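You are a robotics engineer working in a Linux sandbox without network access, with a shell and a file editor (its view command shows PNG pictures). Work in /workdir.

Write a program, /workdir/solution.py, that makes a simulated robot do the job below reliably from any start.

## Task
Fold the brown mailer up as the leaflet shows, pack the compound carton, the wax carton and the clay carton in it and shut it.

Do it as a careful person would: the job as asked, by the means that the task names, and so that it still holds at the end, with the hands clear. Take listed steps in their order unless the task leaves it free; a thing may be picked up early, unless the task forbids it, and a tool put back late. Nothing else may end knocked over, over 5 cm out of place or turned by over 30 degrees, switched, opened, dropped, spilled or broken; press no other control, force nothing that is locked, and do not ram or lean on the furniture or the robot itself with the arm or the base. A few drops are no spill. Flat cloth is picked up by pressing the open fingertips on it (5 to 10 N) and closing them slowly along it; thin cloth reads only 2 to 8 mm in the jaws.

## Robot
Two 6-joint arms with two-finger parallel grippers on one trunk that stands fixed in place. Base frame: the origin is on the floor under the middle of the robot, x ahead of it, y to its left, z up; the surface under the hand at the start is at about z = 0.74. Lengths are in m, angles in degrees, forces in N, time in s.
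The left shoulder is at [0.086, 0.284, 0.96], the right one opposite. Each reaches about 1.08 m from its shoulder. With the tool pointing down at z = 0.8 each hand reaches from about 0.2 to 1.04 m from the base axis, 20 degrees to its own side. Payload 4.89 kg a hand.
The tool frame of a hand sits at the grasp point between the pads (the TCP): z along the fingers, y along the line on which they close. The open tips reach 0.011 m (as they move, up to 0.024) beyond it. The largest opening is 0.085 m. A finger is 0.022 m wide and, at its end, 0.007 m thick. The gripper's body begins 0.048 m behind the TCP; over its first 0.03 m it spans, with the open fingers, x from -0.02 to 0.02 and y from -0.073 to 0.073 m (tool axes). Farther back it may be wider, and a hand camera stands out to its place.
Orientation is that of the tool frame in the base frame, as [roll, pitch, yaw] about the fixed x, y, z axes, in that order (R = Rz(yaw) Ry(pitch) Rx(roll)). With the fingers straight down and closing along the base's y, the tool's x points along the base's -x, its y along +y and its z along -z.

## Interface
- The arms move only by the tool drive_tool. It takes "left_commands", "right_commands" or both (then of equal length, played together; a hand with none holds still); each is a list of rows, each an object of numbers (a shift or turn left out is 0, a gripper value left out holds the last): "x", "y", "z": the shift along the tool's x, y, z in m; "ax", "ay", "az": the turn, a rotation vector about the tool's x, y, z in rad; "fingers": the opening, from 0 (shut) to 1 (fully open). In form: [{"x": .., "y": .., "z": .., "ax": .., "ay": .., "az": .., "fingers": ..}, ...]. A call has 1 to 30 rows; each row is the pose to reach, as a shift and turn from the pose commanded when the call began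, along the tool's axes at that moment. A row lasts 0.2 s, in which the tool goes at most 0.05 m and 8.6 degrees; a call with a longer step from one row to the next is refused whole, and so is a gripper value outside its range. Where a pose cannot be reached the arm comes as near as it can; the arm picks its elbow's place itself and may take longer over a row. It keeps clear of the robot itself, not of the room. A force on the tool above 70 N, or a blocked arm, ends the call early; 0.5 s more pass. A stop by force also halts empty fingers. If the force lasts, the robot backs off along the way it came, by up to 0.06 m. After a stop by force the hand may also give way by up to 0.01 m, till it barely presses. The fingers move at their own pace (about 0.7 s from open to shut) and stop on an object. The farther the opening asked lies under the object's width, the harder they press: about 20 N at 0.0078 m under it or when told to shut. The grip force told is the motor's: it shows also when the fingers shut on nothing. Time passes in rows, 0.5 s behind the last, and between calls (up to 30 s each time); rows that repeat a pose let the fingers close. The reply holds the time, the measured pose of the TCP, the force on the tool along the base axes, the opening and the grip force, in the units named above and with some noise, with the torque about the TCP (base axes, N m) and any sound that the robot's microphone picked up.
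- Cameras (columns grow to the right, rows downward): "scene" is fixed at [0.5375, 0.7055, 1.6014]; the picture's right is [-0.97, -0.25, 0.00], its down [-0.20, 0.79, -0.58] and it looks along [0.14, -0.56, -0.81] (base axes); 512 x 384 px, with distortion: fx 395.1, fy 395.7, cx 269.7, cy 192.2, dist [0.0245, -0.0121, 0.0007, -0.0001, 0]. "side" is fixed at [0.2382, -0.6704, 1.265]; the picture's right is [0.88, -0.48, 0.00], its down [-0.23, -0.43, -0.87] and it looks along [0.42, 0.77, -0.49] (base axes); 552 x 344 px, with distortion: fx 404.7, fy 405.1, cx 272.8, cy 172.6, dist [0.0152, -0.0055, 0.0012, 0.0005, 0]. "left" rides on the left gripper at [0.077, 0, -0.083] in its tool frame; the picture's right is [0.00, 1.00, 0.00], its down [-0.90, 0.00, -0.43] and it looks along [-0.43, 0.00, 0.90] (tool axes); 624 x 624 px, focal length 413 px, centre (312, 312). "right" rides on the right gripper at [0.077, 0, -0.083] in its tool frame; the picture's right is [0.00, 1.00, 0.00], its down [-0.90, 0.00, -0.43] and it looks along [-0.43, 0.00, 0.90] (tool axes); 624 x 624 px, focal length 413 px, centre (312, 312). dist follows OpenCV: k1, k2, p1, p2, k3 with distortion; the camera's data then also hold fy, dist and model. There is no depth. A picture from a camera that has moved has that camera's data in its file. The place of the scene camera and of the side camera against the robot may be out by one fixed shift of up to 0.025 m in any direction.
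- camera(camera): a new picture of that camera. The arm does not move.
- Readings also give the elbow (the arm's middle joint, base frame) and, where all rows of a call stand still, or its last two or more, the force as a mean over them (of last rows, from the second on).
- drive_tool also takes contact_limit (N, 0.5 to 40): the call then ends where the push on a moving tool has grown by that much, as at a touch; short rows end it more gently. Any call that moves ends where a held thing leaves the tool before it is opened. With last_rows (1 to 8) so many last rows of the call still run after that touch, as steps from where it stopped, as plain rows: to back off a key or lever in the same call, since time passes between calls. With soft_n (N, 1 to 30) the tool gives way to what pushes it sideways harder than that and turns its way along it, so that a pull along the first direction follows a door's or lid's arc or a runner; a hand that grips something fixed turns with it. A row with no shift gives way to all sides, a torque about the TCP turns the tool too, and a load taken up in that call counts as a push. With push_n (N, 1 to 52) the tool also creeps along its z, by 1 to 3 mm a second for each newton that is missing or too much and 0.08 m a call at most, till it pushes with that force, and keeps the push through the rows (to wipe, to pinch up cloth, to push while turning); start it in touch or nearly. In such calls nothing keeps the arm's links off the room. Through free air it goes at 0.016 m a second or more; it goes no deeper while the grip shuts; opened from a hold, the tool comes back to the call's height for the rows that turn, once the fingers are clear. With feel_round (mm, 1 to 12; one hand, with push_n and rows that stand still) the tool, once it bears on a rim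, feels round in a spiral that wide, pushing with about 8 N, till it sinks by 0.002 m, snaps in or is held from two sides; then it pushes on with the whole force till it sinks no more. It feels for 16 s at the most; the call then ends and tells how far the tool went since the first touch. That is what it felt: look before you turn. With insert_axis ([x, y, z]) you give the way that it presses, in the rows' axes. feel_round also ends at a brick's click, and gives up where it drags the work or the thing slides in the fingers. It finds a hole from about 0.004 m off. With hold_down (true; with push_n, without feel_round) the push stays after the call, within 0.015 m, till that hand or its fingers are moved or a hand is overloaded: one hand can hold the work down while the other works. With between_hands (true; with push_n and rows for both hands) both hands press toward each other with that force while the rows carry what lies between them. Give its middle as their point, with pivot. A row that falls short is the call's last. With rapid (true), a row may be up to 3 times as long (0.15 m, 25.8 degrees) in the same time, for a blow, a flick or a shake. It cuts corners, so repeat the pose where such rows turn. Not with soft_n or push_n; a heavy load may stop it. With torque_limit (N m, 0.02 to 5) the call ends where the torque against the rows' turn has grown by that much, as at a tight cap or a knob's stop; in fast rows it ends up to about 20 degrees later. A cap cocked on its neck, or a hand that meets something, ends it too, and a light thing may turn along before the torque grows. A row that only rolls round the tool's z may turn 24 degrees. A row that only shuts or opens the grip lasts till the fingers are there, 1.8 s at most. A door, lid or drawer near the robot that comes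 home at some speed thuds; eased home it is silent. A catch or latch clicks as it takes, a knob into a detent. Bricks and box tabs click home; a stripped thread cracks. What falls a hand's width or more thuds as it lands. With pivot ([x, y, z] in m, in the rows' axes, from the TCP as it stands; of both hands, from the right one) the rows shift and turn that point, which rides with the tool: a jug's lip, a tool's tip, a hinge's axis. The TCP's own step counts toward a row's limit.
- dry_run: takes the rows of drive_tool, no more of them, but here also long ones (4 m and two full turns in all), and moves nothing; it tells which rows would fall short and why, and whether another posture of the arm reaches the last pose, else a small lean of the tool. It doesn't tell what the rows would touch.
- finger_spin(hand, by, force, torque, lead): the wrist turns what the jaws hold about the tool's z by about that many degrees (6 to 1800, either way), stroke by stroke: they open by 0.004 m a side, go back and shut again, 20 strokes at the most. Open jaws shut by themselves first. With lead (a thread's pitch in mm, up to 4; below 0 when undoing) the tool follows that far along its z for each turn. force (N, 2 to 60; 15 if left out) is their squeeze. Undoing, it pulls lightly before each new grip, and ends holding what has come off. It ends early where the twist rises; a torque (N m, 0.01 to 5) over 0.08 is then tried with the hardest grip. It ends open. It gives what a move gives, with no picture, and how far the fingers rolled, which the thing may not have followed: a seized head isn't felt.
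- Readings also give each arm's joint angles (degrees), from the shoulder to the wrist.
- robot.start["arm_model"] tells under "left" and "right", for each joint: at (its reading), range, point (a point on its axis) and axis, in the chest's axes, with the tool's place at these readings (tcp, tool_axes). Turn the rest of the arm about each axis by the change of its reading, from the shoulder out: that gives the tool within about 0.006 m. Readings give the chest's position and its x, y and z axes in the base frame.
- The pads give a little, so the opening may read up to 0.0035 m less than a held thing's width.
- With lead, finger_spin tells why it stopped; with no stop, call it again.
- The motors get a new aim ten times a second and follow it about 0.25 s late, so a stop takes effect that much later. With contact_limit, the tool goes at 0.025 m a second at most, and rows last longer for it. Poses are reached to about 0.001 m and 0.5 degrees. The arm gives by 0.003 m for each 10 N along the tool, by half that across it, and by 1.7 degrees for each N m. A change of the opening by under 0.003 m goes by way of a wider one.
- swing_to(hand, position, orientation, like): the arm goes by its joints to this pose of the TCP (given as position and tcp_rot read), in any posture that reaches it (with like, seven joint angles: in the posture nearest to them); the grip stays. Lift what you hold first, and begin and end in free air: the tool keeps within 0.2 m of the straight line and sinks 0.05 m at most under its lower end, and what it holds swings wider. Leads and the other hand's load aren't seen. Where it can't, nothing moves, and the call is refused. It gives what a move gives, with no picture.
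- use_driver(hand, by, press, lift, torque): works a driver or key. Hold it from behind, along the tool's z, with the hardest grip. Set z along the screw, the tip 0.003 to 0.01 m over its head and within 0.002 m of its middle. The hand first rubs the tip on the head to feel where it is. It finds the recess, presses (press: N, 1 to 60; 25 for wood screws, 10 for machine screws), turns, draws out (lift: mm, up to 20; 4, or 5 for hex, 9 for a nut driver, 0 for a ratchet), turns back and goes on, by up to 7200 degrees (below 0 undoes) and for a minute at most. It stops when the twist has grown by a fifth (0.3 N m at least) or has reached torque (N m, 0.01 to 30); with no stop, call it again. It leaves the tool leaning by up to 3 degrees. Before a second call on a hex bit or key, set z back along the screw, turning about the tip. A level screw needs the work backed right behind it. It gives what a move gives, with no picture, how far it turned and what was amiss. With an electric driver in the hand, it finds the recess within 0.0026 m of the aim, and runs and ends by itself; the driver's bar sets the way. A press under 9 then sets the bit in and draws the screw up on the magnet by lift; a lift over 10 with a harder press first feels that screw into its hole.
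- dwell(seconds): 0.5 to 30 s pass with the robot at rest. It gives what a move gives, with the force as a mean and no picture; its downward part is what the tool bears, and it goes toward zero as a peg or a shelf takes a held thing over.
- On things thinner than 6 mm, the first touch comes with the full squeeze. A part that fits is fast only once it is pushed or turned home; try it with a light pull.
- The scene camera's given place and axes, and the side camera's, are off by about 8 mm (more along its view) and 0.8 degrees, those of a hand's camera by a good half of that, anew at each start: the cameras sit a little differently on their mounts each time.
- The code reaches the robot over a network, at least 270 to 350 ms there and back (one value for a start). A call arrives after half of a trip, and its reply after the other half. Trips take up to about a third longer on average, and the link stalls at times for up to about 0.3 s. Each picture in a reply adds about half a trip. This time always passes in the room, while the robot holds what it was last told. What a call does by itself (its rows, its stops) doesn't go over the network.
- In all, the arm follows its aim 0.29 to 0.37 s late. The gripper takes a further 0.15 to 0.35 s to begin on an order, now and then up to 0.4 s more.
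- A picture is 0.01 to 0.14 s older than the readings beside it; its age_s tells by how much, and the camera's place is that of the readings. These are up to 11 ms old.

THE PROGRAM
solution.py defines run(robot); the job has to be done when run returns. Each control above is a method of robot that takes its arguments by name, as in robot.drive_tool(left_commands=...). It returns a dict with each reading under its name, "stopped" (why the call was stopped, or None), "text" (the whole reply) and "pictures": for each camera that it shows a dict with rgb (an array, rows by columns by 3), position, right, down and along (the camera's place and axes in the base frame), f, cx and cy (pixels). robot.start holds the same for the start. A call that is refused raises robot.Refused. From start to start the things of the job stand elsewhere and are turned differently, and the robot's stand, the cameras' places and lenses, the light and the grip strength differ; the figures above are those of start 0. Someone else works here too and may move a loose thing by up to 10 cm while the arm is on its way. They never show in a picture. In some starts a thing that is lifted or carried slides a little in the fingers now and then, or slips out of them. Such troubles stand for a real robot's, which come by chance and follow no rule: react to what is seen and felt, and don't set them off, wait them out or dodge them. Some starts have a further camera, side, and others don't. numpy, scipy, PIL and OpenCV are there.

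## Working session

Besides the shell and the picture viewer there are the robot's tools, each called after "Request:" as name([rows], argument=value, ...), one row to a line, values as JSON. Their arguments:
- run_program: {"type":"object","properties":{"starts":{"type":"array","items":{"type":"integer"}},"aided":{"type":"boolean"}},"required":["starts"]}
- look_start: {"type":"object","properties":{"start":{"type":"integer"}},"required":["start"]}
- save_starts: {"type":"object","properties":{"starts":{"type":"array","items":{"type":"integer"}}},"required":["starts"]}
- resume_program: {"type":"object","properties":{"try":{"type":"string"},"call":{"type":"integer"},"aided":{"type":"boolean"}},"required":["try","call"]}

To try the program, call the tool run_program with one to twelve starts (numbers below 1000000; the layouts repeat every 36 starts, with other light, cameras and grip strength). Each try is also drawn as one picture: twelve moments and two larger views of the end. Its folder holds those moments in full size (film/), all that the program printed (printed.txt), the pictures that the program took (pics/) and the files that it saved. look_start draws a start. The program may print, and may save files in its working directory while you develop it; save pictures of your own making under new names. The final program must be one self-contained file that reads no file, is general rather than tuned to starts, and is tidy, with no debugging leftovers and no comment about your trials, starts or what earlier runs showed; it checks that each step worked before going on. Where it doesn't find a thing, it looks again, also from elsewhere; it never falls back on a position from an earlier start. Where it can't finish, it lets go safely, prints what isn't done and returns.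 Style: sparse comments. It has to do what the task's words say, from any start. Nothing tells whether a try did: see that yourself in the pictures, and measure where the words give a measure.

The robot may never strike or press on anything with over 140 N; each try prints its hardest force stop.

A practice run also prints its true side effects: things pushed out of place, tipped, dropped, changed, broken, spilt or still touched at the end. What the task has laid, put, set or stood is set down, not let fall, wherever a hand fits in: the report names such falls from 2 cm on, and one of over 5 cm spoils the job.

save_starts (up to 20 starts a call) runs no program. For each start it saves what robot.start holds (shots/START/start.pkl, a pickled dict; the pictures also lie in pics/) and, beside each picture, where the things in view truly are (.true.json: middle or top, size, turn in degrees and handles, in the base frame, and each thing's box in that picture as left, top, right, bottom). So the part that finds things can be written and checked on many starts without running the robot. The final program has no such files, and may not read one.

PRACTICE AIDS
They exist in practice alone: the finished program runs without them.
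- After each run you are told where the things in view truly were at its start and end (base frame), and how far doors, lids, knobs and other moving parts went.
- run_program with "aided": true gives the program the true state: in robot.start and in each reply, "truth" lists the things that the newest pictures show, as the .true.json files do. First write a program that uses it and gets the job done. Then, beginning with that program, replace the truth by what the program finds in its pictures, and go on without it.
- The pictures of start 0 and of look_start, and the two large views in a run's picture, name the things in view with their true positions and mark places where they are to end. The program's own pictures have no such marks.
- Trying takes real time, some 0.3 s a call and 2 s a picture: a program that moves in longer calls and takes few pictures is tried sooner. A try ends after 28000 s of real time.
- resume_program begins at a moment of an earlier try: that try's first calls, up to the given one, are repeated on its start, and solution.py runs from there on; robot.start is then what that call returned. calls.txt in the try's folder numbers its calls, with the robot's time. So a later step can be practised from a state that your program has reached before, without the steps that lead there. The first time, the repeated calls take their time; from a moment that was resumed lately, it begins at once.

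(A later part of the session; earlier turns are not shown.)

Request:
run_program(starts=[0], aided=true)

```text
start 0: the program ran to its end; ended at 21 s after 17 calls; force stops 0; side effects: none; picture: runs/003_start0/film.png
truly, at the start (base frame, m): brown mailer middle [0.684, 0.206, 0.741], turned 179.0 degrees; compound carton middle [0.627, 0.454, 0.749], turned 76.0 degrees; brown mailer inside top [0.684, 0.202, 0.743], turned 179.0 degrees; wax carton middle [0.751, -0.222, 0.748], turned 104.0 degrees; clay carton middle [0.598, -0.316, 0.748], turned 24.0 degrees; brown mailer right front ear middle [0.549, 0.314, 0.741], turned to -0.0 degrees (shut 90.0, open 0.0); brown mailer tuck flap middle [0.679, -0.106, 0.741], turned to -0.0 degrees (shut 90.0, open 0.0); brown mailer right lid wing middle [0.555, -0.004, 0.741], turned to 0.0 degrees (shut 90.0, open 0.0); brown mailer right outer wall middle [0.538, 0.209, 0.741], turned to 0.0 degrees (shut 90.0, open 0.0); brown mailer right wall top middle [0.497, 0.209, 0.741], turned to 0.0 degrees (shut 90.0, open 0.0); brown mailer front wall middle [0.686, 0.313, 0.741], turned to 0.0 degrees (shut 90.0, open 0.0); brown mailer right inner wall middle [0.457, 0.21, 0.741], turned to 0.0 degrees (shut 90.0, open 0.0); brown mailer lid middle [0.681, -0.005, 0.741], turned to 0.0 degrees (shut 90.0, open 0.0); brown mailer left lid wing middle [0.806, -0.008, 0.741], turned to 0.0 degrees (shut 90.0, open 0.0); brown mailer right back ear middle [0.546, 0.103, 0.741], turned to 0.0 degrees (shut 90.0, open 0.0); brown mailer back wall middle [0.682, 0.1, 0.741], turned to -0.0 degrees (shut 90.0, open 0.0)
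truly, at the end (base frame, m): brown mailer middle [0.684, 0.206, 0.741], turned 179.0 degrees; compound carton middle [0.627, 0.454, 0.749], turned 76.0 degrees; brown mailer inside top [0.684, 0.202, 0.743], turned 179.0 degrees; wax carton middle [0.751, -0.222, 0.748], turned 104.0 degrees; clay carton middle [0.598, -0.316, 0.748], turned 24.0 degrees; brown mailer back wall middle [0.682, 0.1, 0.741], turned to -0.0 degrees (shut 90.0, open 0.0); brown mailer left back ear middle [0.819, 0.099, 0.741], turned to 0.0 degrees (shut 90.0, open 0.0); brown mailer left outer wall middle [0.83, 0.204, 0.741], turned to 0.0 degrees (shut 90.0, open 0.0); brown mailer lid middle [0.681, -0.005, 0.741], turned to 0.0 degrees (shut 90.0, open 0.0); brown mailer left lid wing middle [0.806, -0.008, 0.741], turned to 0.0 degrees (shut 90.0, open 0.0); brown mailer left wall top middle [0.871, 0.204, 0.741], turned to 0.0 degrees (shut 90.0, open 0.0); brown mailer left inner wall middle [0.911, 0.203, 0.741], turned to 0.0 degrees (shut 90.0, open 0.0); brown mailer right back ear middle [0.546, 0.103, 0.741], turned to 0.0 degrees (shut 90.0, open 0.0); brown mailer front wall middle [0.686, 0.313, 0.741], turned to 0.0 degrees (shut 90.0, open 0.0); brown mailer left front ear middle [0.822, 0.31, 0.741], turned to -0.0 degrees (shut 90.0, open 0.0); brown mailer right lid wing middle [0.555, -0.004, 0.741], turned to 0.0 degrees (shut 90.0, open 0.0)
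truly, parts that move: brown mailer right front ear turns from 90 (shut) to 0 (open) degrees: -0 at the start, -0 to -0 on the way, -0 at the end; brown mailer tuck flap turns from 90 (shut) to 0 (open) degrees: -0 at the start, -0 to -0 on the way, -0 at the end; brown mailer right lid wing turns from 90 (shut) to 0 (open) degrees: 0 at the start, 0 to 0 on the way, 0 at the end; brown mailer right outer wall turns from 90 (shut) to 0 (open) degrees: 0 at the start, 0 to 0 on the way, 0 at the end; brown mailer right wall top turns from 90 (shut) to 0 (open) degrees: 0 at the start, 0 to 0 on the way, 0 at the end; brown mailer front wall turns from 90 (shut) to 0 (open) degrees: 0 at the start, 0 to 0 on the way, 0 at the end; brown mailer right inner wall turns from 90 (shut) to 0 (open) degrees: 0 at the start, 0 to 0 on the way, 0 at the end; brown mailer lid turns from 90 (shut) to 0 (open) degrees: 0 at the start, 0 to 0 on the way, 0 at the end
.1985]
left_tcp_rot: [179.8, 0.0, -180.0]
left_wrist_force: [-0.1, 0.7, 0.0]
left_ft_torque: [0.06, 0.02, 0.03]
left_finger_gap: 0.0851
left_finger_force: 0.1
left_joint angles: [9.0, 11.1, 0.0, 69.6, 80.6, 90.2, 9.0]
left_elbow: [0.1396, 0.4018, 1.381]
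right_position: [0.5996, -0.1557, 1.0641]
right_tcp_rot: [-180.0, 0.0, 180.0]
right_wrist_force: [0.1, 0.8, -0.7]
right_ft_torque: [-0.02, -0.03, 0.01]
right_finger_gap: 0.0856
right_finger_force: 0.0
right_joint angles: [13.2, 13.5, 0.0, 86.3, 99.9, 90.0, 13.2]
right_elbow: [0.1546, -0.3885, 1.3706]
left joints allow a turn about the tool's z of: [180.0, -160.0]
chest position: [0.0002, -0.0001, 0.96]
chest axes: [[1.0, -0.0001, 0.0], [0.0001, 1.0, 0.0], [0.0, 0.0, 1.0]]
dict_keys(['stopped', 'text', 'time_s', 'left_position', 'left_tcp_rot', 'left_wrist_force', 'left_ft_torque', 'left_finger_gap', 'left_finger_force', 'left_joint angles', 'left_elbow', 'right_position', 'right_tcp_rot', 'right_wrist_force', 'right_ft_torque', 'right_finger_gap', 'right_finger_force', 'right_joint angles', 'right_elbow', "left joints allow a turn about the tool's z of", 'chest position', 'chest axes', 'truth', 'pictures']) dict_keys([])
taken dict_keys(['stopped', 'text', 'taken', 'truth', 'pictures'])
time_s: 9.8
left_position: [0.5505, 0.4484, 1.0994]
left_tcp_rot: [180.0, 0.0, 180.0]
left_wrist_force: [0.5, -0.1, 0.0]
left_ft_torque: [-0.02, 0.0, -0.04]
left_finger_gap: 0.0851
left_finger_force: 0.1
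left_joint angles: [-19.2, -2.3, 0.0, 98.6, 96.3, 90.0, -19.2]
left_elbow: [0.0463, 0.4089, 1.3863]
right_position: [0.7969, 0.1217, 1.021]
right_tcp_rot: [-179.8, 19.1, 179.9]
right_wrist_force: [0.5, 0.4, -0.6]
right_ft_torque: [-0.04, 0.04, 0.02]
right_finger_gap: 0.0856
right_finger_force: 0.1
right_joint angles: [30.5, 56.6, 0.0, 29.4, 102.5, 99.8, 29.2]
right_elbow: [0.3629, -0.2354, 1.1955]
right joints allow a turn about the tool's z of: [140.0, -200.0]
chest position: [0.0004, -0.0001, 0.96]
chest axes: [[1.0, 0.0, -0.0002], [0.0, 1.0, 0.0], [0.0002, 0.0, 1.0]]
taken
['Refused', '__class__', '__delattr__', '__dict__', '__dir__', '__doc__', '__eq__', '__firstlineno__', '__format__', '__ge__', '__getattr__', '__getattribute__', '__getstate__', '__gt__', '__hash__', '__init__', '__init_subclass__', '__le__', '__lt__', '__module__', '__ne__', '__new__', '__reduce__', '__reduce_ex__', '__repr__', '__setattr__', '__sizeof__', '__static_attributes__', '__str__', '__subclasshook__', '__weakref__', '_answer', '_n', 'start']
```

```bash
cd /workdir; ls runs/003_start0 runs/003_start0/*/; cat runs/003_start0/calls.txt; python3 -c "
import cv2,numpy as np,glob
f=sorted(glob.glob('runs/003_start0/pics/*right.png'))
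print(f)
ims=[cv2.imread(x) for x in f[-6:]]
ims=[cv2.rotate(im,cv2.ROTATE_180) for im in ims]
cv2.imwrite('/workdir/dev/m.png',np.vstack([np.hstack(ims[r*3:r*3+3]) for r in range(2)]))
"
```

```text
runs/003_start0:
calls.txt
film
film.png
pics
printed.txt
solution.py

runs/003_start0/film/:
00_0s.png
01_0s.png
02_7s.png
03_7s.png
04_14s.png
05_14s.png
06_20s.png
07_20s.png
08_20s.png
09_20s.png
10_21s.png
11_21s.png

runs/003_start0/pics/:
000_left.json
000_left.png
000_right.json
000_right.png
000_scene.json
000_scene.png
000_side.json
000_side.png
002_left.json
002_left.png
006_right.json
006_right.png
008_right.json
008_right.png
010_right.json
010_right.png
013_right.json
013_right.png
015_right.json
015_right.png
018_right.json
018_right.png
019_scene.json
019_scene.png
020_side.json
020_side.png
1 2.0 s drive_tool
2 2.4 s camera
3 5.0 s drive_tool
4 7.3 s drive_tool
5 7.7 s camera
6 9.8 s drive_tool
7 10.1 s camera
8 11.7 s drive_tool
9 12.1 s camera
10 14.0 s drive_tool
11 14.3 s camera
12 16.8 s drive_tool
13 17.2 s camera
14 19.5 s drive_tool
15 19.9 s camera
16 20.5 s camera
17 21.1 s camera
['runs/003_start0/pics/000_right.png', 'runs/003_start0/pics/006_right.png', 'runs/003_start0/pics/008_right.png', 'runs/003_start0/pics/010_right.png', 'runs/003_start0/pics/013_right.png', 'runs/003_start0/pics/015_right.png', 'runs/003_start0/pics/018_right.png']
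```

View /workdir/dev/m.png

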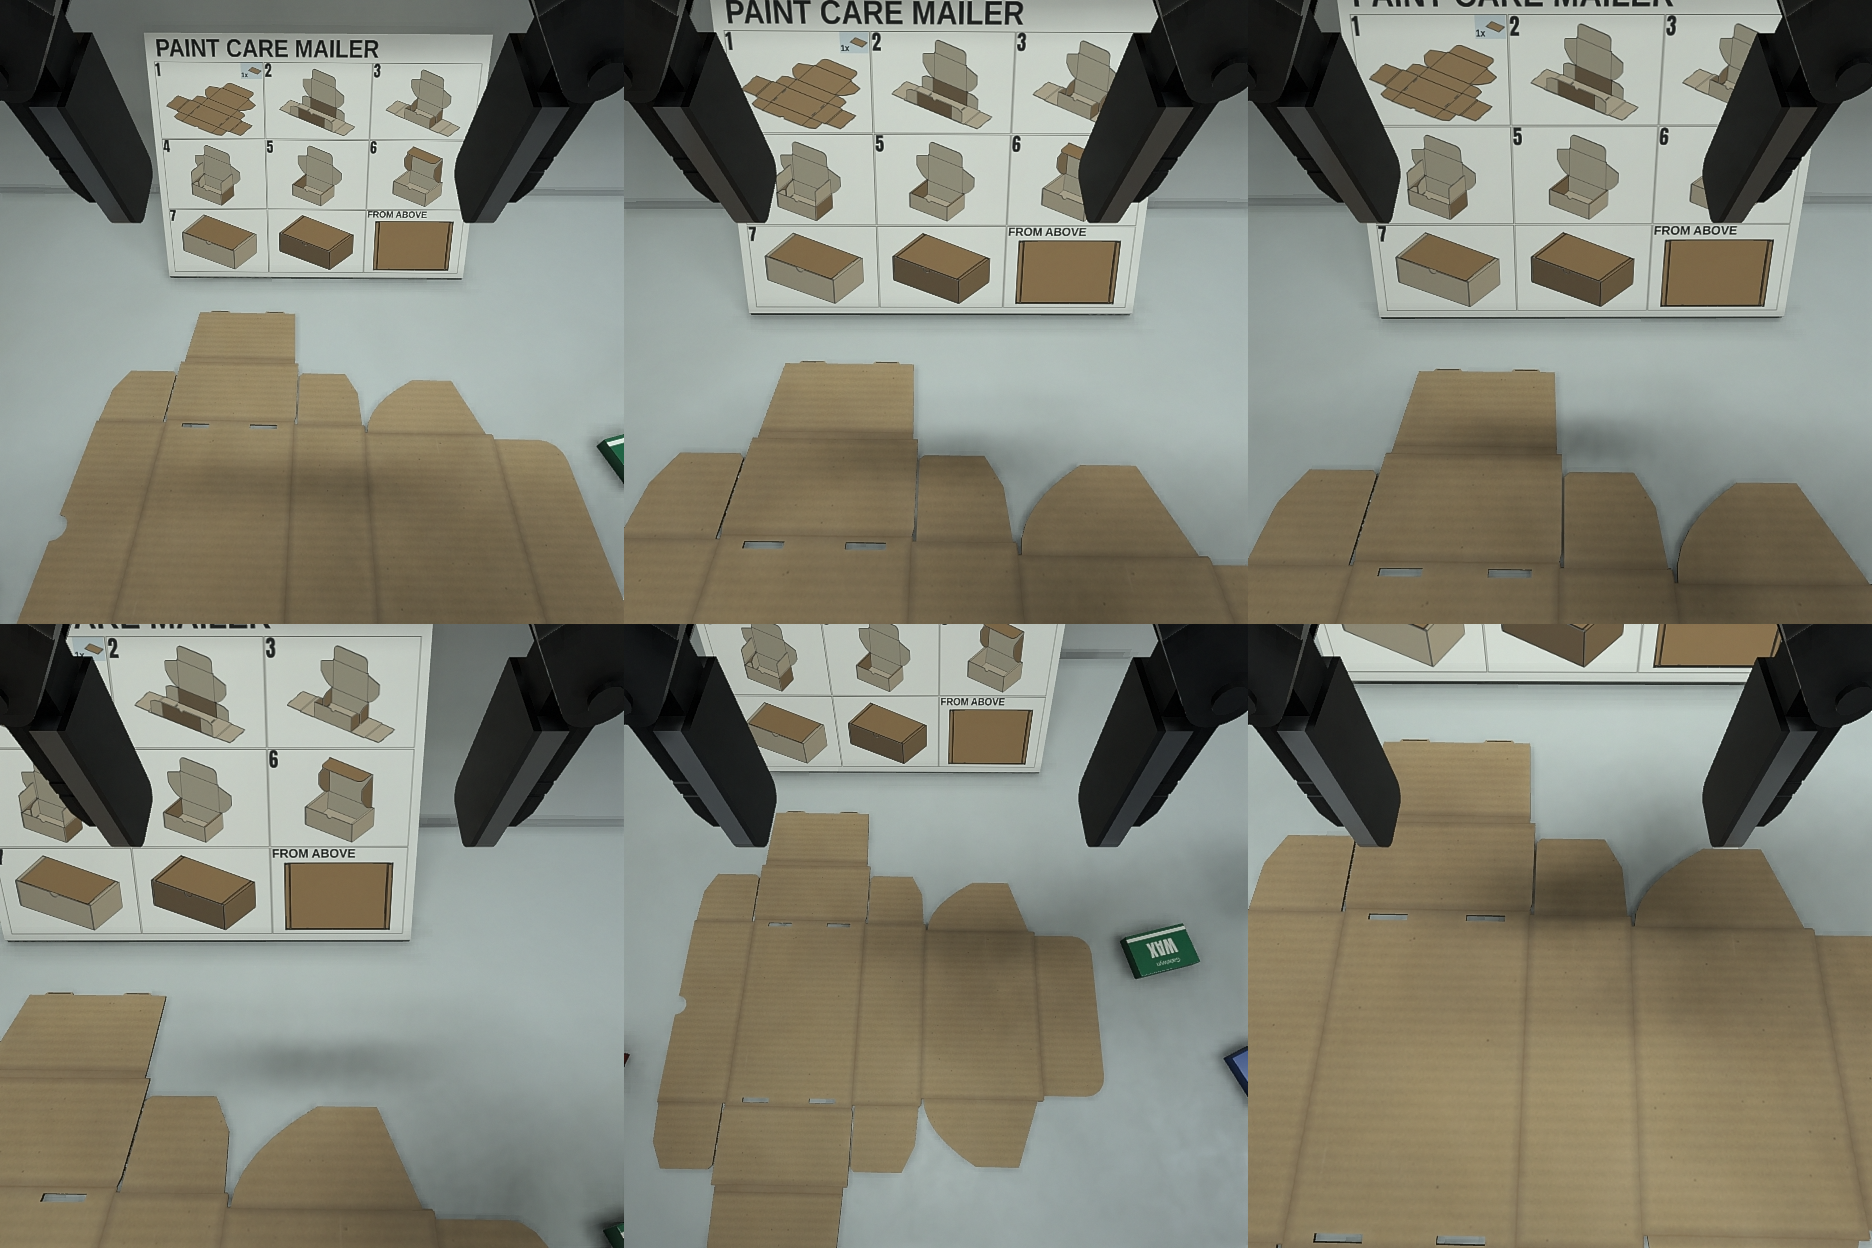

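```bash
cd /workdir; python3 -c "
import cv2,numpy as np,glob
r=lambda n: cv2.rotate(cv2.imread(f'runs/003_start0/pics/{n}_right.png'),cv2.ROTATE_180)
a=r('013');b=r('010')
cs=[a[10:130,120:260],a[10:130,270:410],b[125:230,120:240],a[120:230,130:260],a[120:230,275:405],a[222:315,5:135]]
cs=[cv2.resize(c,(620,520),interpolation=cv2.INTER_CUBIC) for c in cs]
cv2.imwrite('/workdir/dev/m.png',np.vstack([np.hstack(cs[r*3:r*3+3]) for r in range(2)]))
"
```

```text
(no output)
```

View /workdir/dev/m.png

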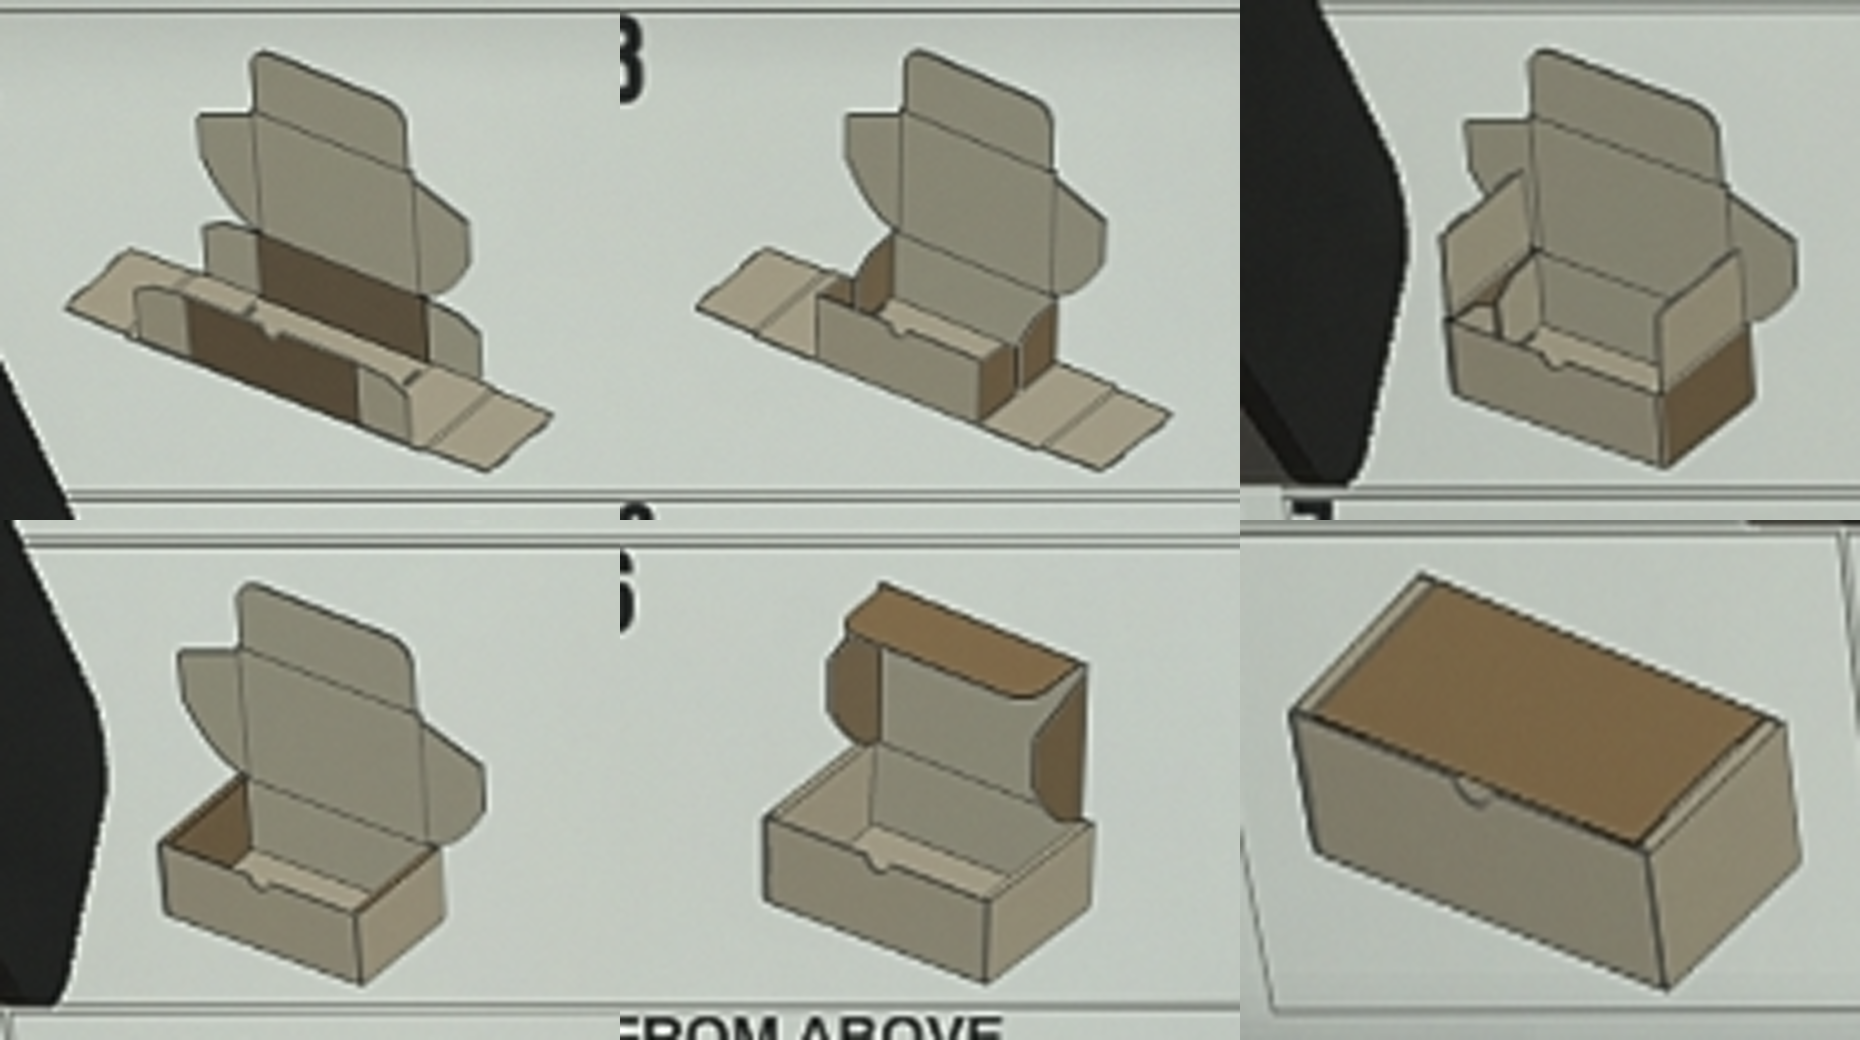

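```bash
cd /workdir; cat > dev/geo.py <<'EOF'
import json,numpy as np,collections,cv2
acc=collections.defaultdict(list)
for i in range(36):
    T={t['name']:t for t in json.load(open(f'shots/{i}/pics/000_scene.true.json'))['things']}
    m=T['brown mailer'];c=np.array(m['centre']);a=np.radians(m['yaw'])
    R=np.array([[np.cos(a),-np.sin(a),0],[np.sin(a),np.cos(a),0],[0,0,1]])
    for n,t in T.items():
        if 'pivot' in t:
            acc[n].append(np.r_[R.T@(np.array(t['pivot'])-c),R.T@(np.array(t['centre'])-c),R.T@(np.array(t.get('handles',[c])[0])-c),R.T@np.array(t['axis'])/1000])
np.set_printoptions(precision=1,suppress=True,linewidth=200)
for n in sorted(acc): print(f'{n[13:]:18s}',len(acc[n]),np.mean(acc[n],0)*1000)
# ortho
def ortho(f,c,a,res=0.0004,z=0.743):
    J=json.load(open(f+'.json'));im=cv2.imread(f+'.png')
    X,Y=np.meshgrid(np.arange(-0.3,0.3,res),np.arange(0.38,-0.18,-res))
    P=np.stack([c[0]+X*np.cos(a)-Y*np.sin(a),c[1]+X*np.sin(a)+Y*np.cos(a),X*0+z],-1)-J['position']
    d=P@J['along'];u=J['cx']+J['f']*(P@J['right'])/d;v=J['cy']+J['f']*(P@J['down'])/d
    return cv2.remap(im,(u-.5).astype('f4'),(v-.5).astype('f4'),cv2.INTER_CUBIC)
o=ortho('runs/003_start0/pics/015_right',[0.684,0.206],np.radians(179))
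for k in range(-300,301,50):
    x=int((k+300)/0.4);cv2.line(o,(x,0),(x,15),(0,0,255));cv2.putText(o,str(k),(x,28),0,0.5,(0,0,255))
for k in range(-150,381,50):
    y=int((380-k)/0.4);cv2.line(o,(0,y),(15,y),(0,0,255));cv2.putText(o,str(k),(18,y),0,0.5,(0,0,255))
cv2.imwrite('dev/m.png',o)
EOF
python3 dev/geo.py
```

```text
back wall          27 [  0.1  69.    0.    0.1 106.5   0.    0.    0.    0.    1.    0.    0. ]
front wall         32 [  -0.   -69.1    0.     0.  -106.4    0.     0.     0.     0.    -1.     0.     0. ]
left back ear      29 [-104.8  107.2    0.  -136.2  105.1    0.  -161.8  101.2    0.     0.     1.     0. ]
left front ear     34 [-104.9 -107.2    0.  -136.3 -105.3    0.  -161.9 -101.1    0.     0.     1.     0. ]
left inner wall    31 [-190.    -0.     0.  -227.2    0.     0.  -256.2    0.1    0.     0.     1.     0. ]
left lid wing      22 [ -96.8  209.7    0.  -125.3  212.1    0.  -154.9  226.2    0.     0.     1.     0. ]
left outer wall    33 [-108.2   -0.     0.  -146.     0.1    0.     0.     0.     0.     0.     1.     0. ]
left wall top      32 [-183.2    0.     0.  -186.7    0.     0.     0.     0.     0.     0.     1.     0. ]
lid                16 [ -0.  144.    0.   -0.  211.3   0.    0.    0.    0.    1.    0.    0. ]
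right back ear     16 [105.  107.2   0.  136.5 105.2   0.  162.  101.1   0.   -0.   -1.    0. ]
right front ear    28 [ 105.  -107.3    0.   136.4 -105.2    0.   161.9 -101.3    0.     0.    -1.     0. ]
right inner wall   21 [190.2  -0.3   0.  227.3  -0.3   0.  256.4  -0.4   0.   -0.   -1.    0. ]
right lid wing     13 [ 97.1 209.6   0.  125.6 212.    0.  155.2 226.    0.   -0.   -1.    0. ]
right outer wall   24 [108.3  -0.2   0.  146.   -0.2   0.    0.    0.    0.   -0.   -1.    0. ]
right wall top     25 [183.3  -0.1   0.  186.9  -0.2   0.    0.    0.    0.   -0.   -1.    0. ]
tuck flap          12 [ -0.5 278.4   0.   -0.4 312.3   0.   -0.5 338.4   0.    1.    0.    0. ]
```

View /workdir/dev/m.png

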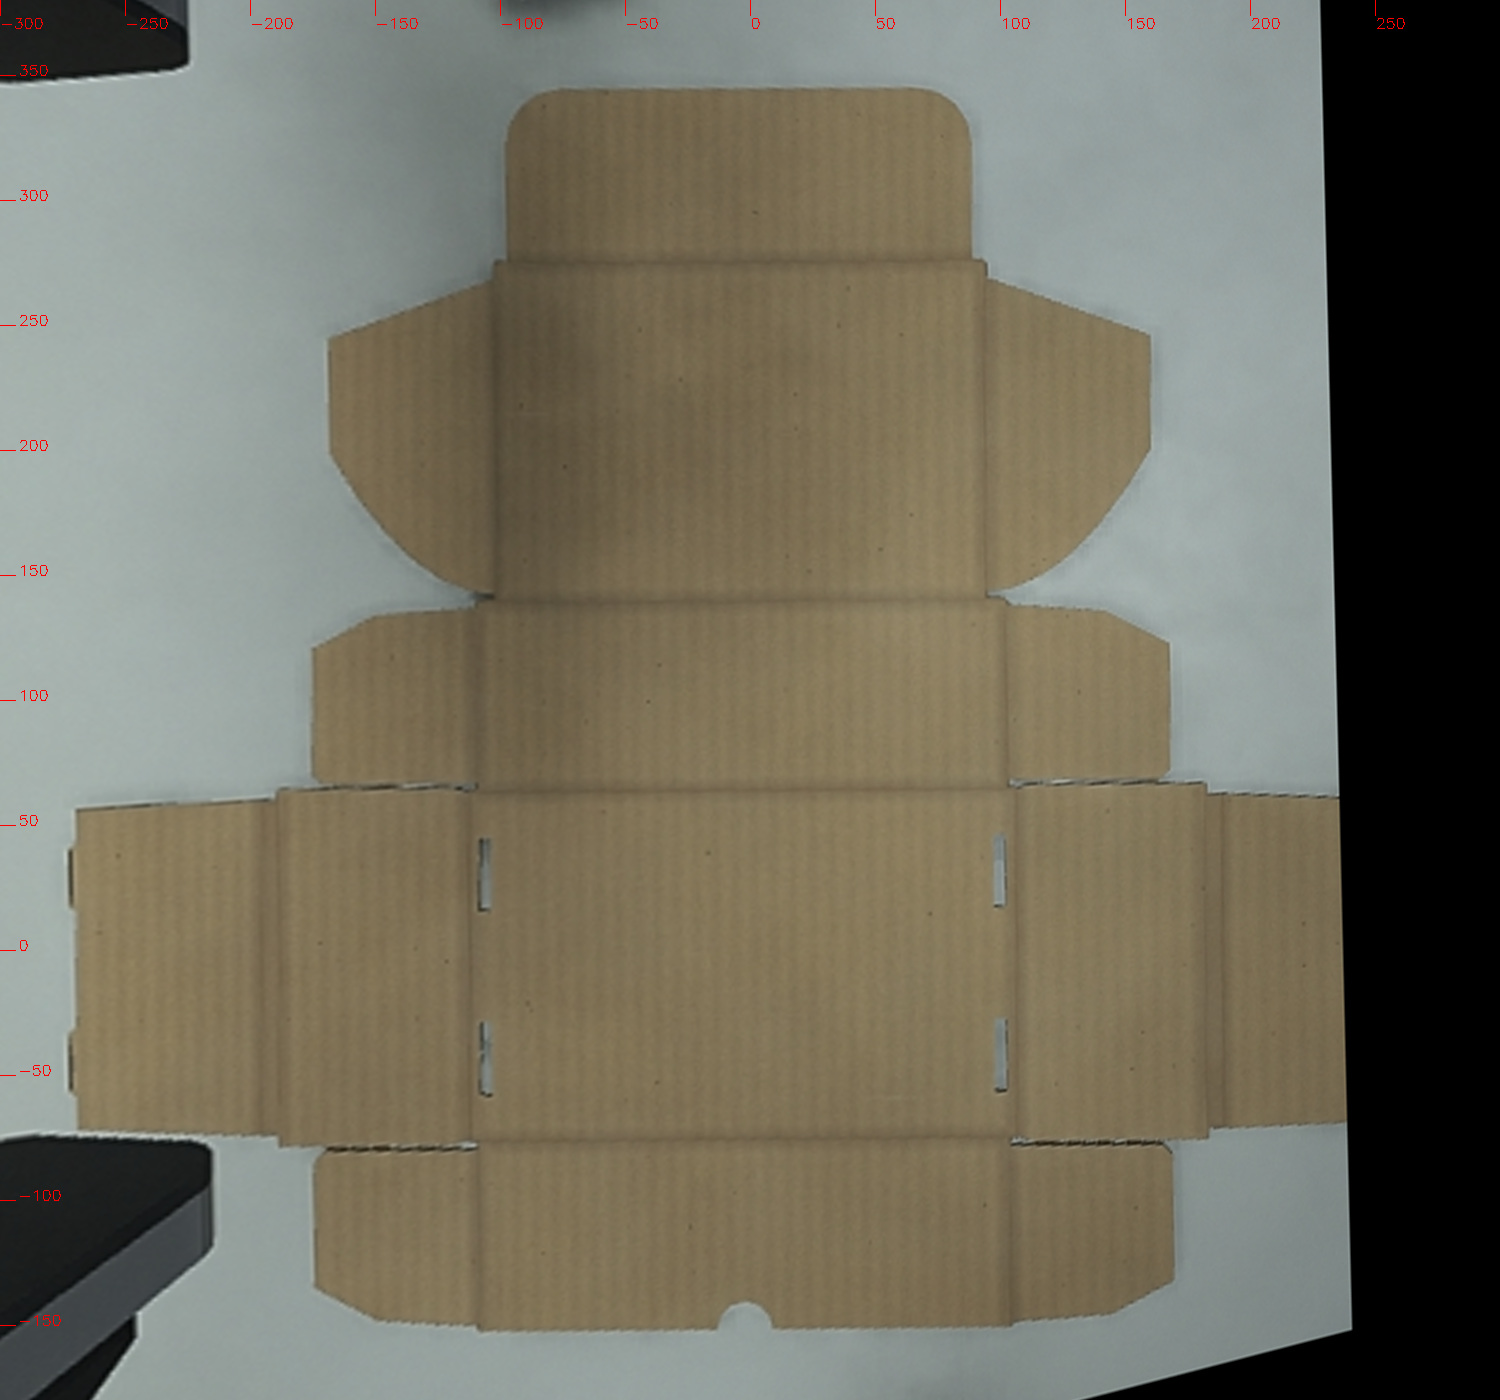

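```bash
cd /workdir; pip list 2>/dev/null | head -40
cat > dev/lib0.py <<'EOF'
import numpy as np, cv2
from scipy.spatial.transform import Rotation as Rot
np.set_printoptions(precision=4, suppress=True, linewidth=200)
HANDS = ('left', 'right')
TIP = 0.024

def unit(v):
    v = np.asarray(v, float); return v / np.linalg.norm(v)

def frame(z, y):
    z = unit(z); y = unit(np.asarray(y, float) - np.dot(y, z) * z)
    return np.column_stack([np.cross(y, z), y, z])

def rot(axis, deg):
    return Rot.from_rotvec(unit(axis) * np.radians(deg)).as_matrix()

DOWN = frame([0, 0, -1], [0, 1, 0])

class Rig:
    def __init__(self, robot):
        self.robot = robot
        self.last = robot.start
        self.cmd = {}
        for h in HANDS:
            self.sync(h)
    def measured(self, h):
        return np.array(self.last[h + '_position']), Rot.from_euler('xyz', self.last[h + '_tcp_rot'], degrees=True).as_matrix()
    def tip(self, h):
        p, R = self.measured(h); return p + TIP * R[:, 2]
    def sync(self, h):
        self.cmd[h] = self.measured(h)
    def play(self, paths, **kw):
        """paths: hand -> list of (p, R, fingers)"""
        n = max(len(v) for v in paths.values())
        paths = {h: v + [v[-1]] * (n - len(v)) for h, v in paths.items()}
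        for k in range(0, n, 30):
            args = {}
            for h, v in paths.items():
                pc, Rc = self.cmd[h]
                rows = []
                for q, Q, f in v[k:k + 30]:
                    d = Rc.T @ (q - pc); a = Rot.from_matrix(Rc.T @ Q).as_rotvec()
                    r = dict(zip(('x', 'y', 'z', 'ax', 'ay', 'az'), map(float, [*d, *a])))
                    if f is not None: r['fingers'] = float(f)
                    rows.append(r)
                args[h + '_commands'] = rows
            self.last = self.robot.drive_tool(**args, **kw)
            for h, v in paths.items():
                self.cmd[h] = v[k:k + 30][-1][:2]
            if self.last['stopped'] or 'push_n' in kw:
                if self.last['stopped']: print('   STOP', self.last['stopped'])
                for h in paths: self.sync(h)
                break
        return self.last
    def path(self, h, pts, fingers=None, step=0.045, turn=8.0):
        """pts: list of (tip, R)"""
        p0, R0 = self.cmd[h]; t0 = p0 + TIP * R0[:, 2]
        out = []
        for t, R in pts:
            R = R0 if R is None else R
            t = np.array(t, float)
            rv = Rot.from_matrix(R0.T @ R).as_rotvec()
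            n = max(1, int(np.ceil(np.linalg.norm(t - t0) / step - 1e-6)), int(np.ceil(np.degrees(np.linalg.norm(rv)) / turn - 1e-6)))
            for k in range(1, n + 1):
                Q = R0 @ Rot.from_rotvec(rv * k / n).as_matrix()
                out.append((t0 + (t - t0) * k / n - TIP * Q[:, 2], Q, fingers))
            t0, R0 = t, R
        return out
    def go(self, h, t, R=None, fingers=None, step=0.045, turn=8.0, wait=0, **kw):
        v = self.path(h, [(t, R)], fingers, step, turn)
        return self.play({h: v + v[-1:] * wait}, **kw)
    def via(self, h, pts, fingers=None, step=0.045, turn=8.0, wait=0, **kw):
        v = self.path(h, pts, fingers, step, turn)
        return self.play({h: v + v[-1:] * wait}, **kw)
    def both(self, L, Rr, fingers=None, step=0.045, turn=8.0, wait=0, **kw):
        a = self.path('left', L, fingers, step, turn); b = self.path('right', Rr, fingers, step, turn)
        return self.play({'left': a + a[-1:] * wait, 'right': b + b[-1:] * wait}, **kw)
    def look(self, c):
        r = self.robot.camera(camera=c); self.truth = r.get('truth'); return r['pictures'][c]

SHORT = {'front wall': 'F', 'back wall': 'B', 'lid': 'Lid', 'tuck flap': 'Tk', 'left front ear': 'lfe', 'right front ear': 'rfe', 'left back ear': 'lbe', 'right back ear': 'rbe',
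         'left outer wall': 'lO', 'right outer wall': 'rO', 'left wall top': 'lT', 'right wall top': 'rT', 'left inner wall': 'lI', 'right inner wall': 'rI', 'left lid wing': 'lW', 'right lid wing': 'rW'}
def things(r):
    t = r.get('truth') or []
    if isinstance(t, dict): t = t['things']
    return {x['name']: x for x in t}
def angles(r):
    T = things(r)
    s = ' '.join(f"{v}{T['brown mailer ' + k]['now']:.0f}" for k, v in SHORT.items() if 'brown mailer ' + k in T and abs(T['brown mailer ' + k]['now']) > 0.5)
    m = T.get('brown mailer')
    if m: s += f" | {m['centre']} {m['yaw']} t{m['tilt']}"
    return s
class Box:
    def __init__(self, c, yaw):
        self.c = np.array([c[0], c[1], 0.74]); self.R = rot([0, 0, 1], yaw); self.yaw = yaw
    def __call__(self, x, y, z):
        return self.c + self.R @ np.array([x, y, z]) / 1000
    def inv(self, p):
        return self.R.T @ (np.asarray(p) - self.c) * 1000
def true_box(r):
    m = things(r)['brown mailer']; return Box(m['centre'], m['yaw'])
def log(g, B, tag=''):
    r = g.last
    s = f"{r['time_s']:6.1f} {tag:10s}"
    for h in HANDS:
        s += f" {h[0]}{np.round(B.inv(g.tip(h)), 1).tolist()} f{np.round(B.R.T @ r[h + '_wrist_force'], 1).tolist()}"
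    print(s, '|', angles(r), ('SOUND ' + str({k: v for k, v in r.items() if 'sound' in k or 'heard' in k})) if any('sound' in k or 'heard' in k for k in r) else '')
EOF
cat > dev/e1.py <<'EOF'

def run(robot):
    g = Rig(robot)
    B = true_box(robot.start)
    RL = rot([1,0,0], -20) @ DOWN
    RR = rot([1,0,0], 10) @ DOWN
    # look at the right gripper
    g.both([([0.62, 0.05, 0.98], frame([0.0,-0.8,-0.5],[1,0,0]) @ rot([0,0,1],0))], [([0.62, -0.12, 0.92], DOWN @ rot([0,0,1],90))], fingers=0, wait=4)
    log(g, B); print(g.last['text'])
    g.look('left'); g.look('side')
    g.both([(B(-70, 30, 60), RL)], [(B(50, -165, 40), RR)], wait=3)
    log(g, B, 'above')
    g.go('right', B(50, -165, 10), wait=2); log(g, B, 'near')
    g.go('right', B(50, -165, -10), step=0.002, contact_limit=3); log(g, B, 'touch'); print(g.last['text'])
    zt = B.inv(g.tip('right'))[2]
    g.go('right', B(50, -165, zt + 1.2), wait=2); log(g, B, 'up')
    g.go('left', B(-70, 30, 10), wait=1); log(g, B, 'near')
    g.go('left', B(-70, 30, -10), step=0.002, contact_limit=3); log(g, B, 'touch')
    g.go('left', g.tip('left'), wait=5, push_n=15, hold_down=True); log(g, B, 'hold'); print(g.last['text'])
    g.go('right', B(50, -145, zt + 1.2), step=0.001, contact_limit=3); log(g, B, 'edge')
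    y0 = B.inv(g.tip('right'))[1]
    g.look('right'); g.look('side')
    for a in [3, 6, 10, 15, 20, 30, 40]:
        r = 75
        g.go('right', B(50, y0 + r * (1 - np.cos(np.radians(a))), zt + 1.2 + r * np.sin(np.radians(a))), step=0.003); log(g, B, f'a{a}')
    g.look('side'); g.look('right'); log(g, B)
    g.go('right', B(50, -170, 45), step=0.01, wait=2); log(g, B, 'away')
    g.look('side'); print(angles({'truth': g.truth}))
EOF
cat dev/lib0.py dev/e1.py > solution.py
```

```text
(no output)
```

Request:
run_program(starts=[6], aided=true)

```text
start 6: the program ran to its end; ended at 40 s after 24 calls; force stops 0; side effects: parcel is still touched; picture: runs/004_start6/film.png
truly, at the start (base frame, m): brown mailer middle [0.666, 0.009, 0.741], turned -92.0 degrees; compound carton middle [0.612, 0.415, 0.749], turned 87.0 degrees; brown mailer inside top [0.67, 0.009, 0.743], turned -92.0 degrees; wax carton middle [0.636, -0.318, 0.748], turned -4.0 degrees; clay carton middle [0.819, -0.308, 0.748], turned -60.0 degrees; brown mailer left inner wall middle [0.673, 0.236, 0.741], turned to 0.0 degrees (shut 90.0, open 0.0); brown mailer left wall top middle [0.671, 0.196, 0.741], turned to 0.0 degrees (shut 90.0, open 0.0); brown mailer right inner wall middle [0.659, -0.218, 0.741], turned to 0.0 degrees (shut 90.0, open 0.0); brown mailer left outer wall middle [0.67, 0.155, 0.741], turned to 0.0 degrees (shut 90.0, open 0.0); brown mailer right wall top middle [0.66, -0.178, 0.741], turned to 0.0 degrees (shut 90.0, open 0.0); brown mailer left back ear middle [0.775, 0.142, 0.741], turned to 0.0 degrees (shut 90.0, open 0.0); brown mailer right outer wall middle [0.662, -0.137, 0.741], turned to 0.0 degrees (shut 90.0, open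 0.0); brown mailer left front ear middle [0.565, 0.148, 0.741], turned to -0.0 degrees (shut 90.0, open 0.0); brown mailer right front ear middle [0.557, -0.124, 0.741], turned to -0.0 degrees (shut 90.0, open 0.0); brown mailer left lid wing middle [0.882, 0.128, 0.741], turned to 0.0 degrees (shut 90.0, open 0.0); brown mailer right back ear middle [0.767, -0.13, 0.741], turned to 0.0 degrees (shut 90.0, open 0.0)
truly, at the end (base frame, m): brown mailer middle [0.667, 0.007, 0.741], turned -92.0 degrees; compound carton middle [0.612, 0.415, 0.749], turned 87.0 degrees; brown mailer inside top [0.671, 0.007, 0.743], turned -92.0 degrees; wax carton middle [0.636, -0.318, 0.748], turned -4.0 degrees; clay carton middle [0.819, -0.308, 0.748], turned -60.0 degrees; brown mailer left outer wall middle [0.671, 0.153, 0.741], turned to 0.0 degrees (shut 90.0, open 0.0); brown mailer left back ear middle [0.776, 0.141, 0.741], turned to 0.0 degrees (shut 90.0, open 0.0); brown mailer front wall middle [0.561, 0.01, 0.742], turned to 0.6 degrees (shut 90.0, open 0.0); brown mailer back wall middle [0.774, 0.005, 0.741], turned to 0.0 degrees (shut 90.0, open 0.0); brown mailer left wall top middle [0.672, 0.194, 0.742], turned to -0.0 degrees (shut 90.0, open 0.0); brown mailer right front ear middle [0.558, -0.126, 0.742], turned to -0.0 degrees (shut 90.0, open 0.0); brown mailer left front ear middle [0.566, 0.146, 0.742], turned to 0.0 degrees (shut 90.0, open 0.0); brown mailer left inner wall middle [0.673, 0.234, 0.742], turned to -0.0 degrees (shut 90.0, open 0.0); brown mailer left lid wing middle [0.883, 0.127, 0.742], turned to 0.0 degrees (shut 90.0, open 0.0); brown mailer lid middle [0.879, 0.002, 0.742], turned to -0.0 degrees (shut 90.0, open 0.0); brown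 mailer right outer wall middle [0.663, -0.139, 0.742], turned to 0.0 degrees (shut 90.0, open 0.0)
truly, parts that move: brown mailer left inner wall turns from 90 (shut) to 0 (open) degrees: 0 at the start, 0 to 0 on the way, -0 at the end; brown mailer left wall top turns from 90 (shut) to 0 (open) degrees: 0 at the start, 0 to 0 on the way, -0 at the end; brown mailer right inner wall turns from 90 (shut) to 0 (open) degrees: 0 at the start, 0 to 0 on the way, 0 at the end; brown mailer left outer wall turns from 90 (shut) to 0 (open) degrees: 0 at the start, 0 to 0 on the way, 0 at the end; brown mailer right wall top turns from 90 (shut) to 0 (open) degrees: 0 at the start, 0 to 0 on the way, 0 at the end; brown mailer left back ear turns from 90 (shut) to 0 (open) degrees: 0 at the start, 0 to 0 on the way, 0 at the end; brown mailer right outer wall turns from 90 (shut) to 0 (open) degrees: 0 at the start, 0 to 0 on the way, 0 at the end; brown mailer left front ear turns from 90 (shut) to 0 (open) degrees: -0 at the start, -0 to -0 on the way, 0 at the end
667, 0.008, 0.741] -92.0 t0 
time_s: 20.4
left_position: [0.6999, 0.0851, 0.7656]
left_tcp_rot: [-159.9, 0.4, 180.0]
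left_wrist_force: [-0.1, 4.5, 14.2]
left_mean force: [-2.14, 4.08, 12.44]
left_still pressing with: 15
left_ft_torque: [0.07, 0.08, -0.01]
left_finger_gap: 0.0
left_finger_force: 18.6
left_joint angles: [10.3, 44.4, 0.0, 90.8, 139.3, 70.3, 10.9]
left_elbow: [0.3506, 0.3621, 1.2626]
right_position: [0.4986, -0.0396, 0.7653]
right_tcp_rot: [170.0, 0.0, 179.9]
right_wrist_force: [0.7, -0.3, 1.0]
right_mean force: [-0.07, -0.08, -0.06]
right_ft_torque: [-0.02, -0.01, 0.0]
right_finger_gap: 0.0
right_finger_force: 25.5
right_joint angles: [23.6, 31.3, 0.0, 115.1, 150.4, 80.8, 24.0]
right_elbow: [0.2608, -0.3242, 1.3227]
left joints allow a turn about the tool's z of: [180.0, -160.0]
chest position: [-0.0003, 0.0, 0.9601]
chest axes: [[1.0, 0.0, 0.0004], [0.0, 1.0, -0.0001], [-0.0004, 0.0001, 1.0]]
   STOP stopped in row 16 (right hand): the force on the tool changed by as much as was asked; the commanded pose now lies on the row's line, as far along as the tool got
  24.3 edge       l[-68.7, 31.8, 3.1] f[-4.5, -1.0, 14.7] r[51.2, -153.4, 2.0] f[0.4, 0.1, 0.0] |  | [0.667, 0.008, 0.741] -92.0 t0 
  26.6 a3         l[-68.7, 31.9, 3.1] f[-3.9, -1.1, 14.7] r[49.6, -153.4, 5.8] f[-0.3, -0.1, 0.2] | F1 | [0.667, 0.008, 0.741] -92.0 t0 
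  27.9 a6         l[-68.6, 31.9, 3.1] f[-2.3, -0.8, 14.1] r[49.1, -152.7, 9.9] f[-0.1, 0.2, 0.1] | F1 | [0.667, 0.007, 0.741] -92.0 t0 
  29.3 a10        l[-68.6, 31.9, 3.1] f[-2.8, -0.7, 13.2] r[49.6, -151.7, 14.6] f[-0.2, -0.8, 0.5] | F1 | [0.667, 0.007, 0.741] -92.0 t0 
  30.9 a15        l[-68.6, 31.9, 3.1] f[-2.7, -0.9, 14.6] r[49.3, -150.6, 20.8] f[0.5, -0.4, -0.4] | F1 | [0.667, 0.007, 0.741] -92.0 t0 
  32.4 a20        l[-68.5, 31.9, 3.1] f[-2.7, -1.9, 14.8] r[48.8, -147.8, 27.8] f[-0.3, 0.9, -0.1] | F1 | [0.667, 0.007, 0.741] -92.0 t0 
  34.4 a30        l[-68.5, 31.9, 3.1] f[-2.7, -1.1, 15.5] r[49.0, -143.0, 39.6] f[0.5, -0.2, -0.7] | F1 | [0.667, 0.007, 0.741] -92.0 t0 
  36.3 a40        l[-68.5, 31.9, 3.1] f[-2.1, -1.2, 14.5] r[49.4, -135.9, 50.0] f[0.2, -0.1, -0.1] | F1 | [0.667, 0.007, 0.741] -92.0 t0 
  36.3            l[-68.5, 31.9, 3.1] f[-2.1, -1.2, 14.5] r[49.4, -135.9, 50.0] f[0.2, -0.1, -0.1] | F1 | [0.667, 0.007, 0.741] -92.0 t0 
  39.5 away       l[-68.5, 31.9, 3.1] f[-2.8, -1.3, 15.7] r[49.4, -170.7, 45.1] f[0.5, -0.9, -0.3] | F1 | [0.667, 0.007, 0.741] -92.0 t0 
F1 | [0.667, 0.007, 0.741] -92.0 t0
```

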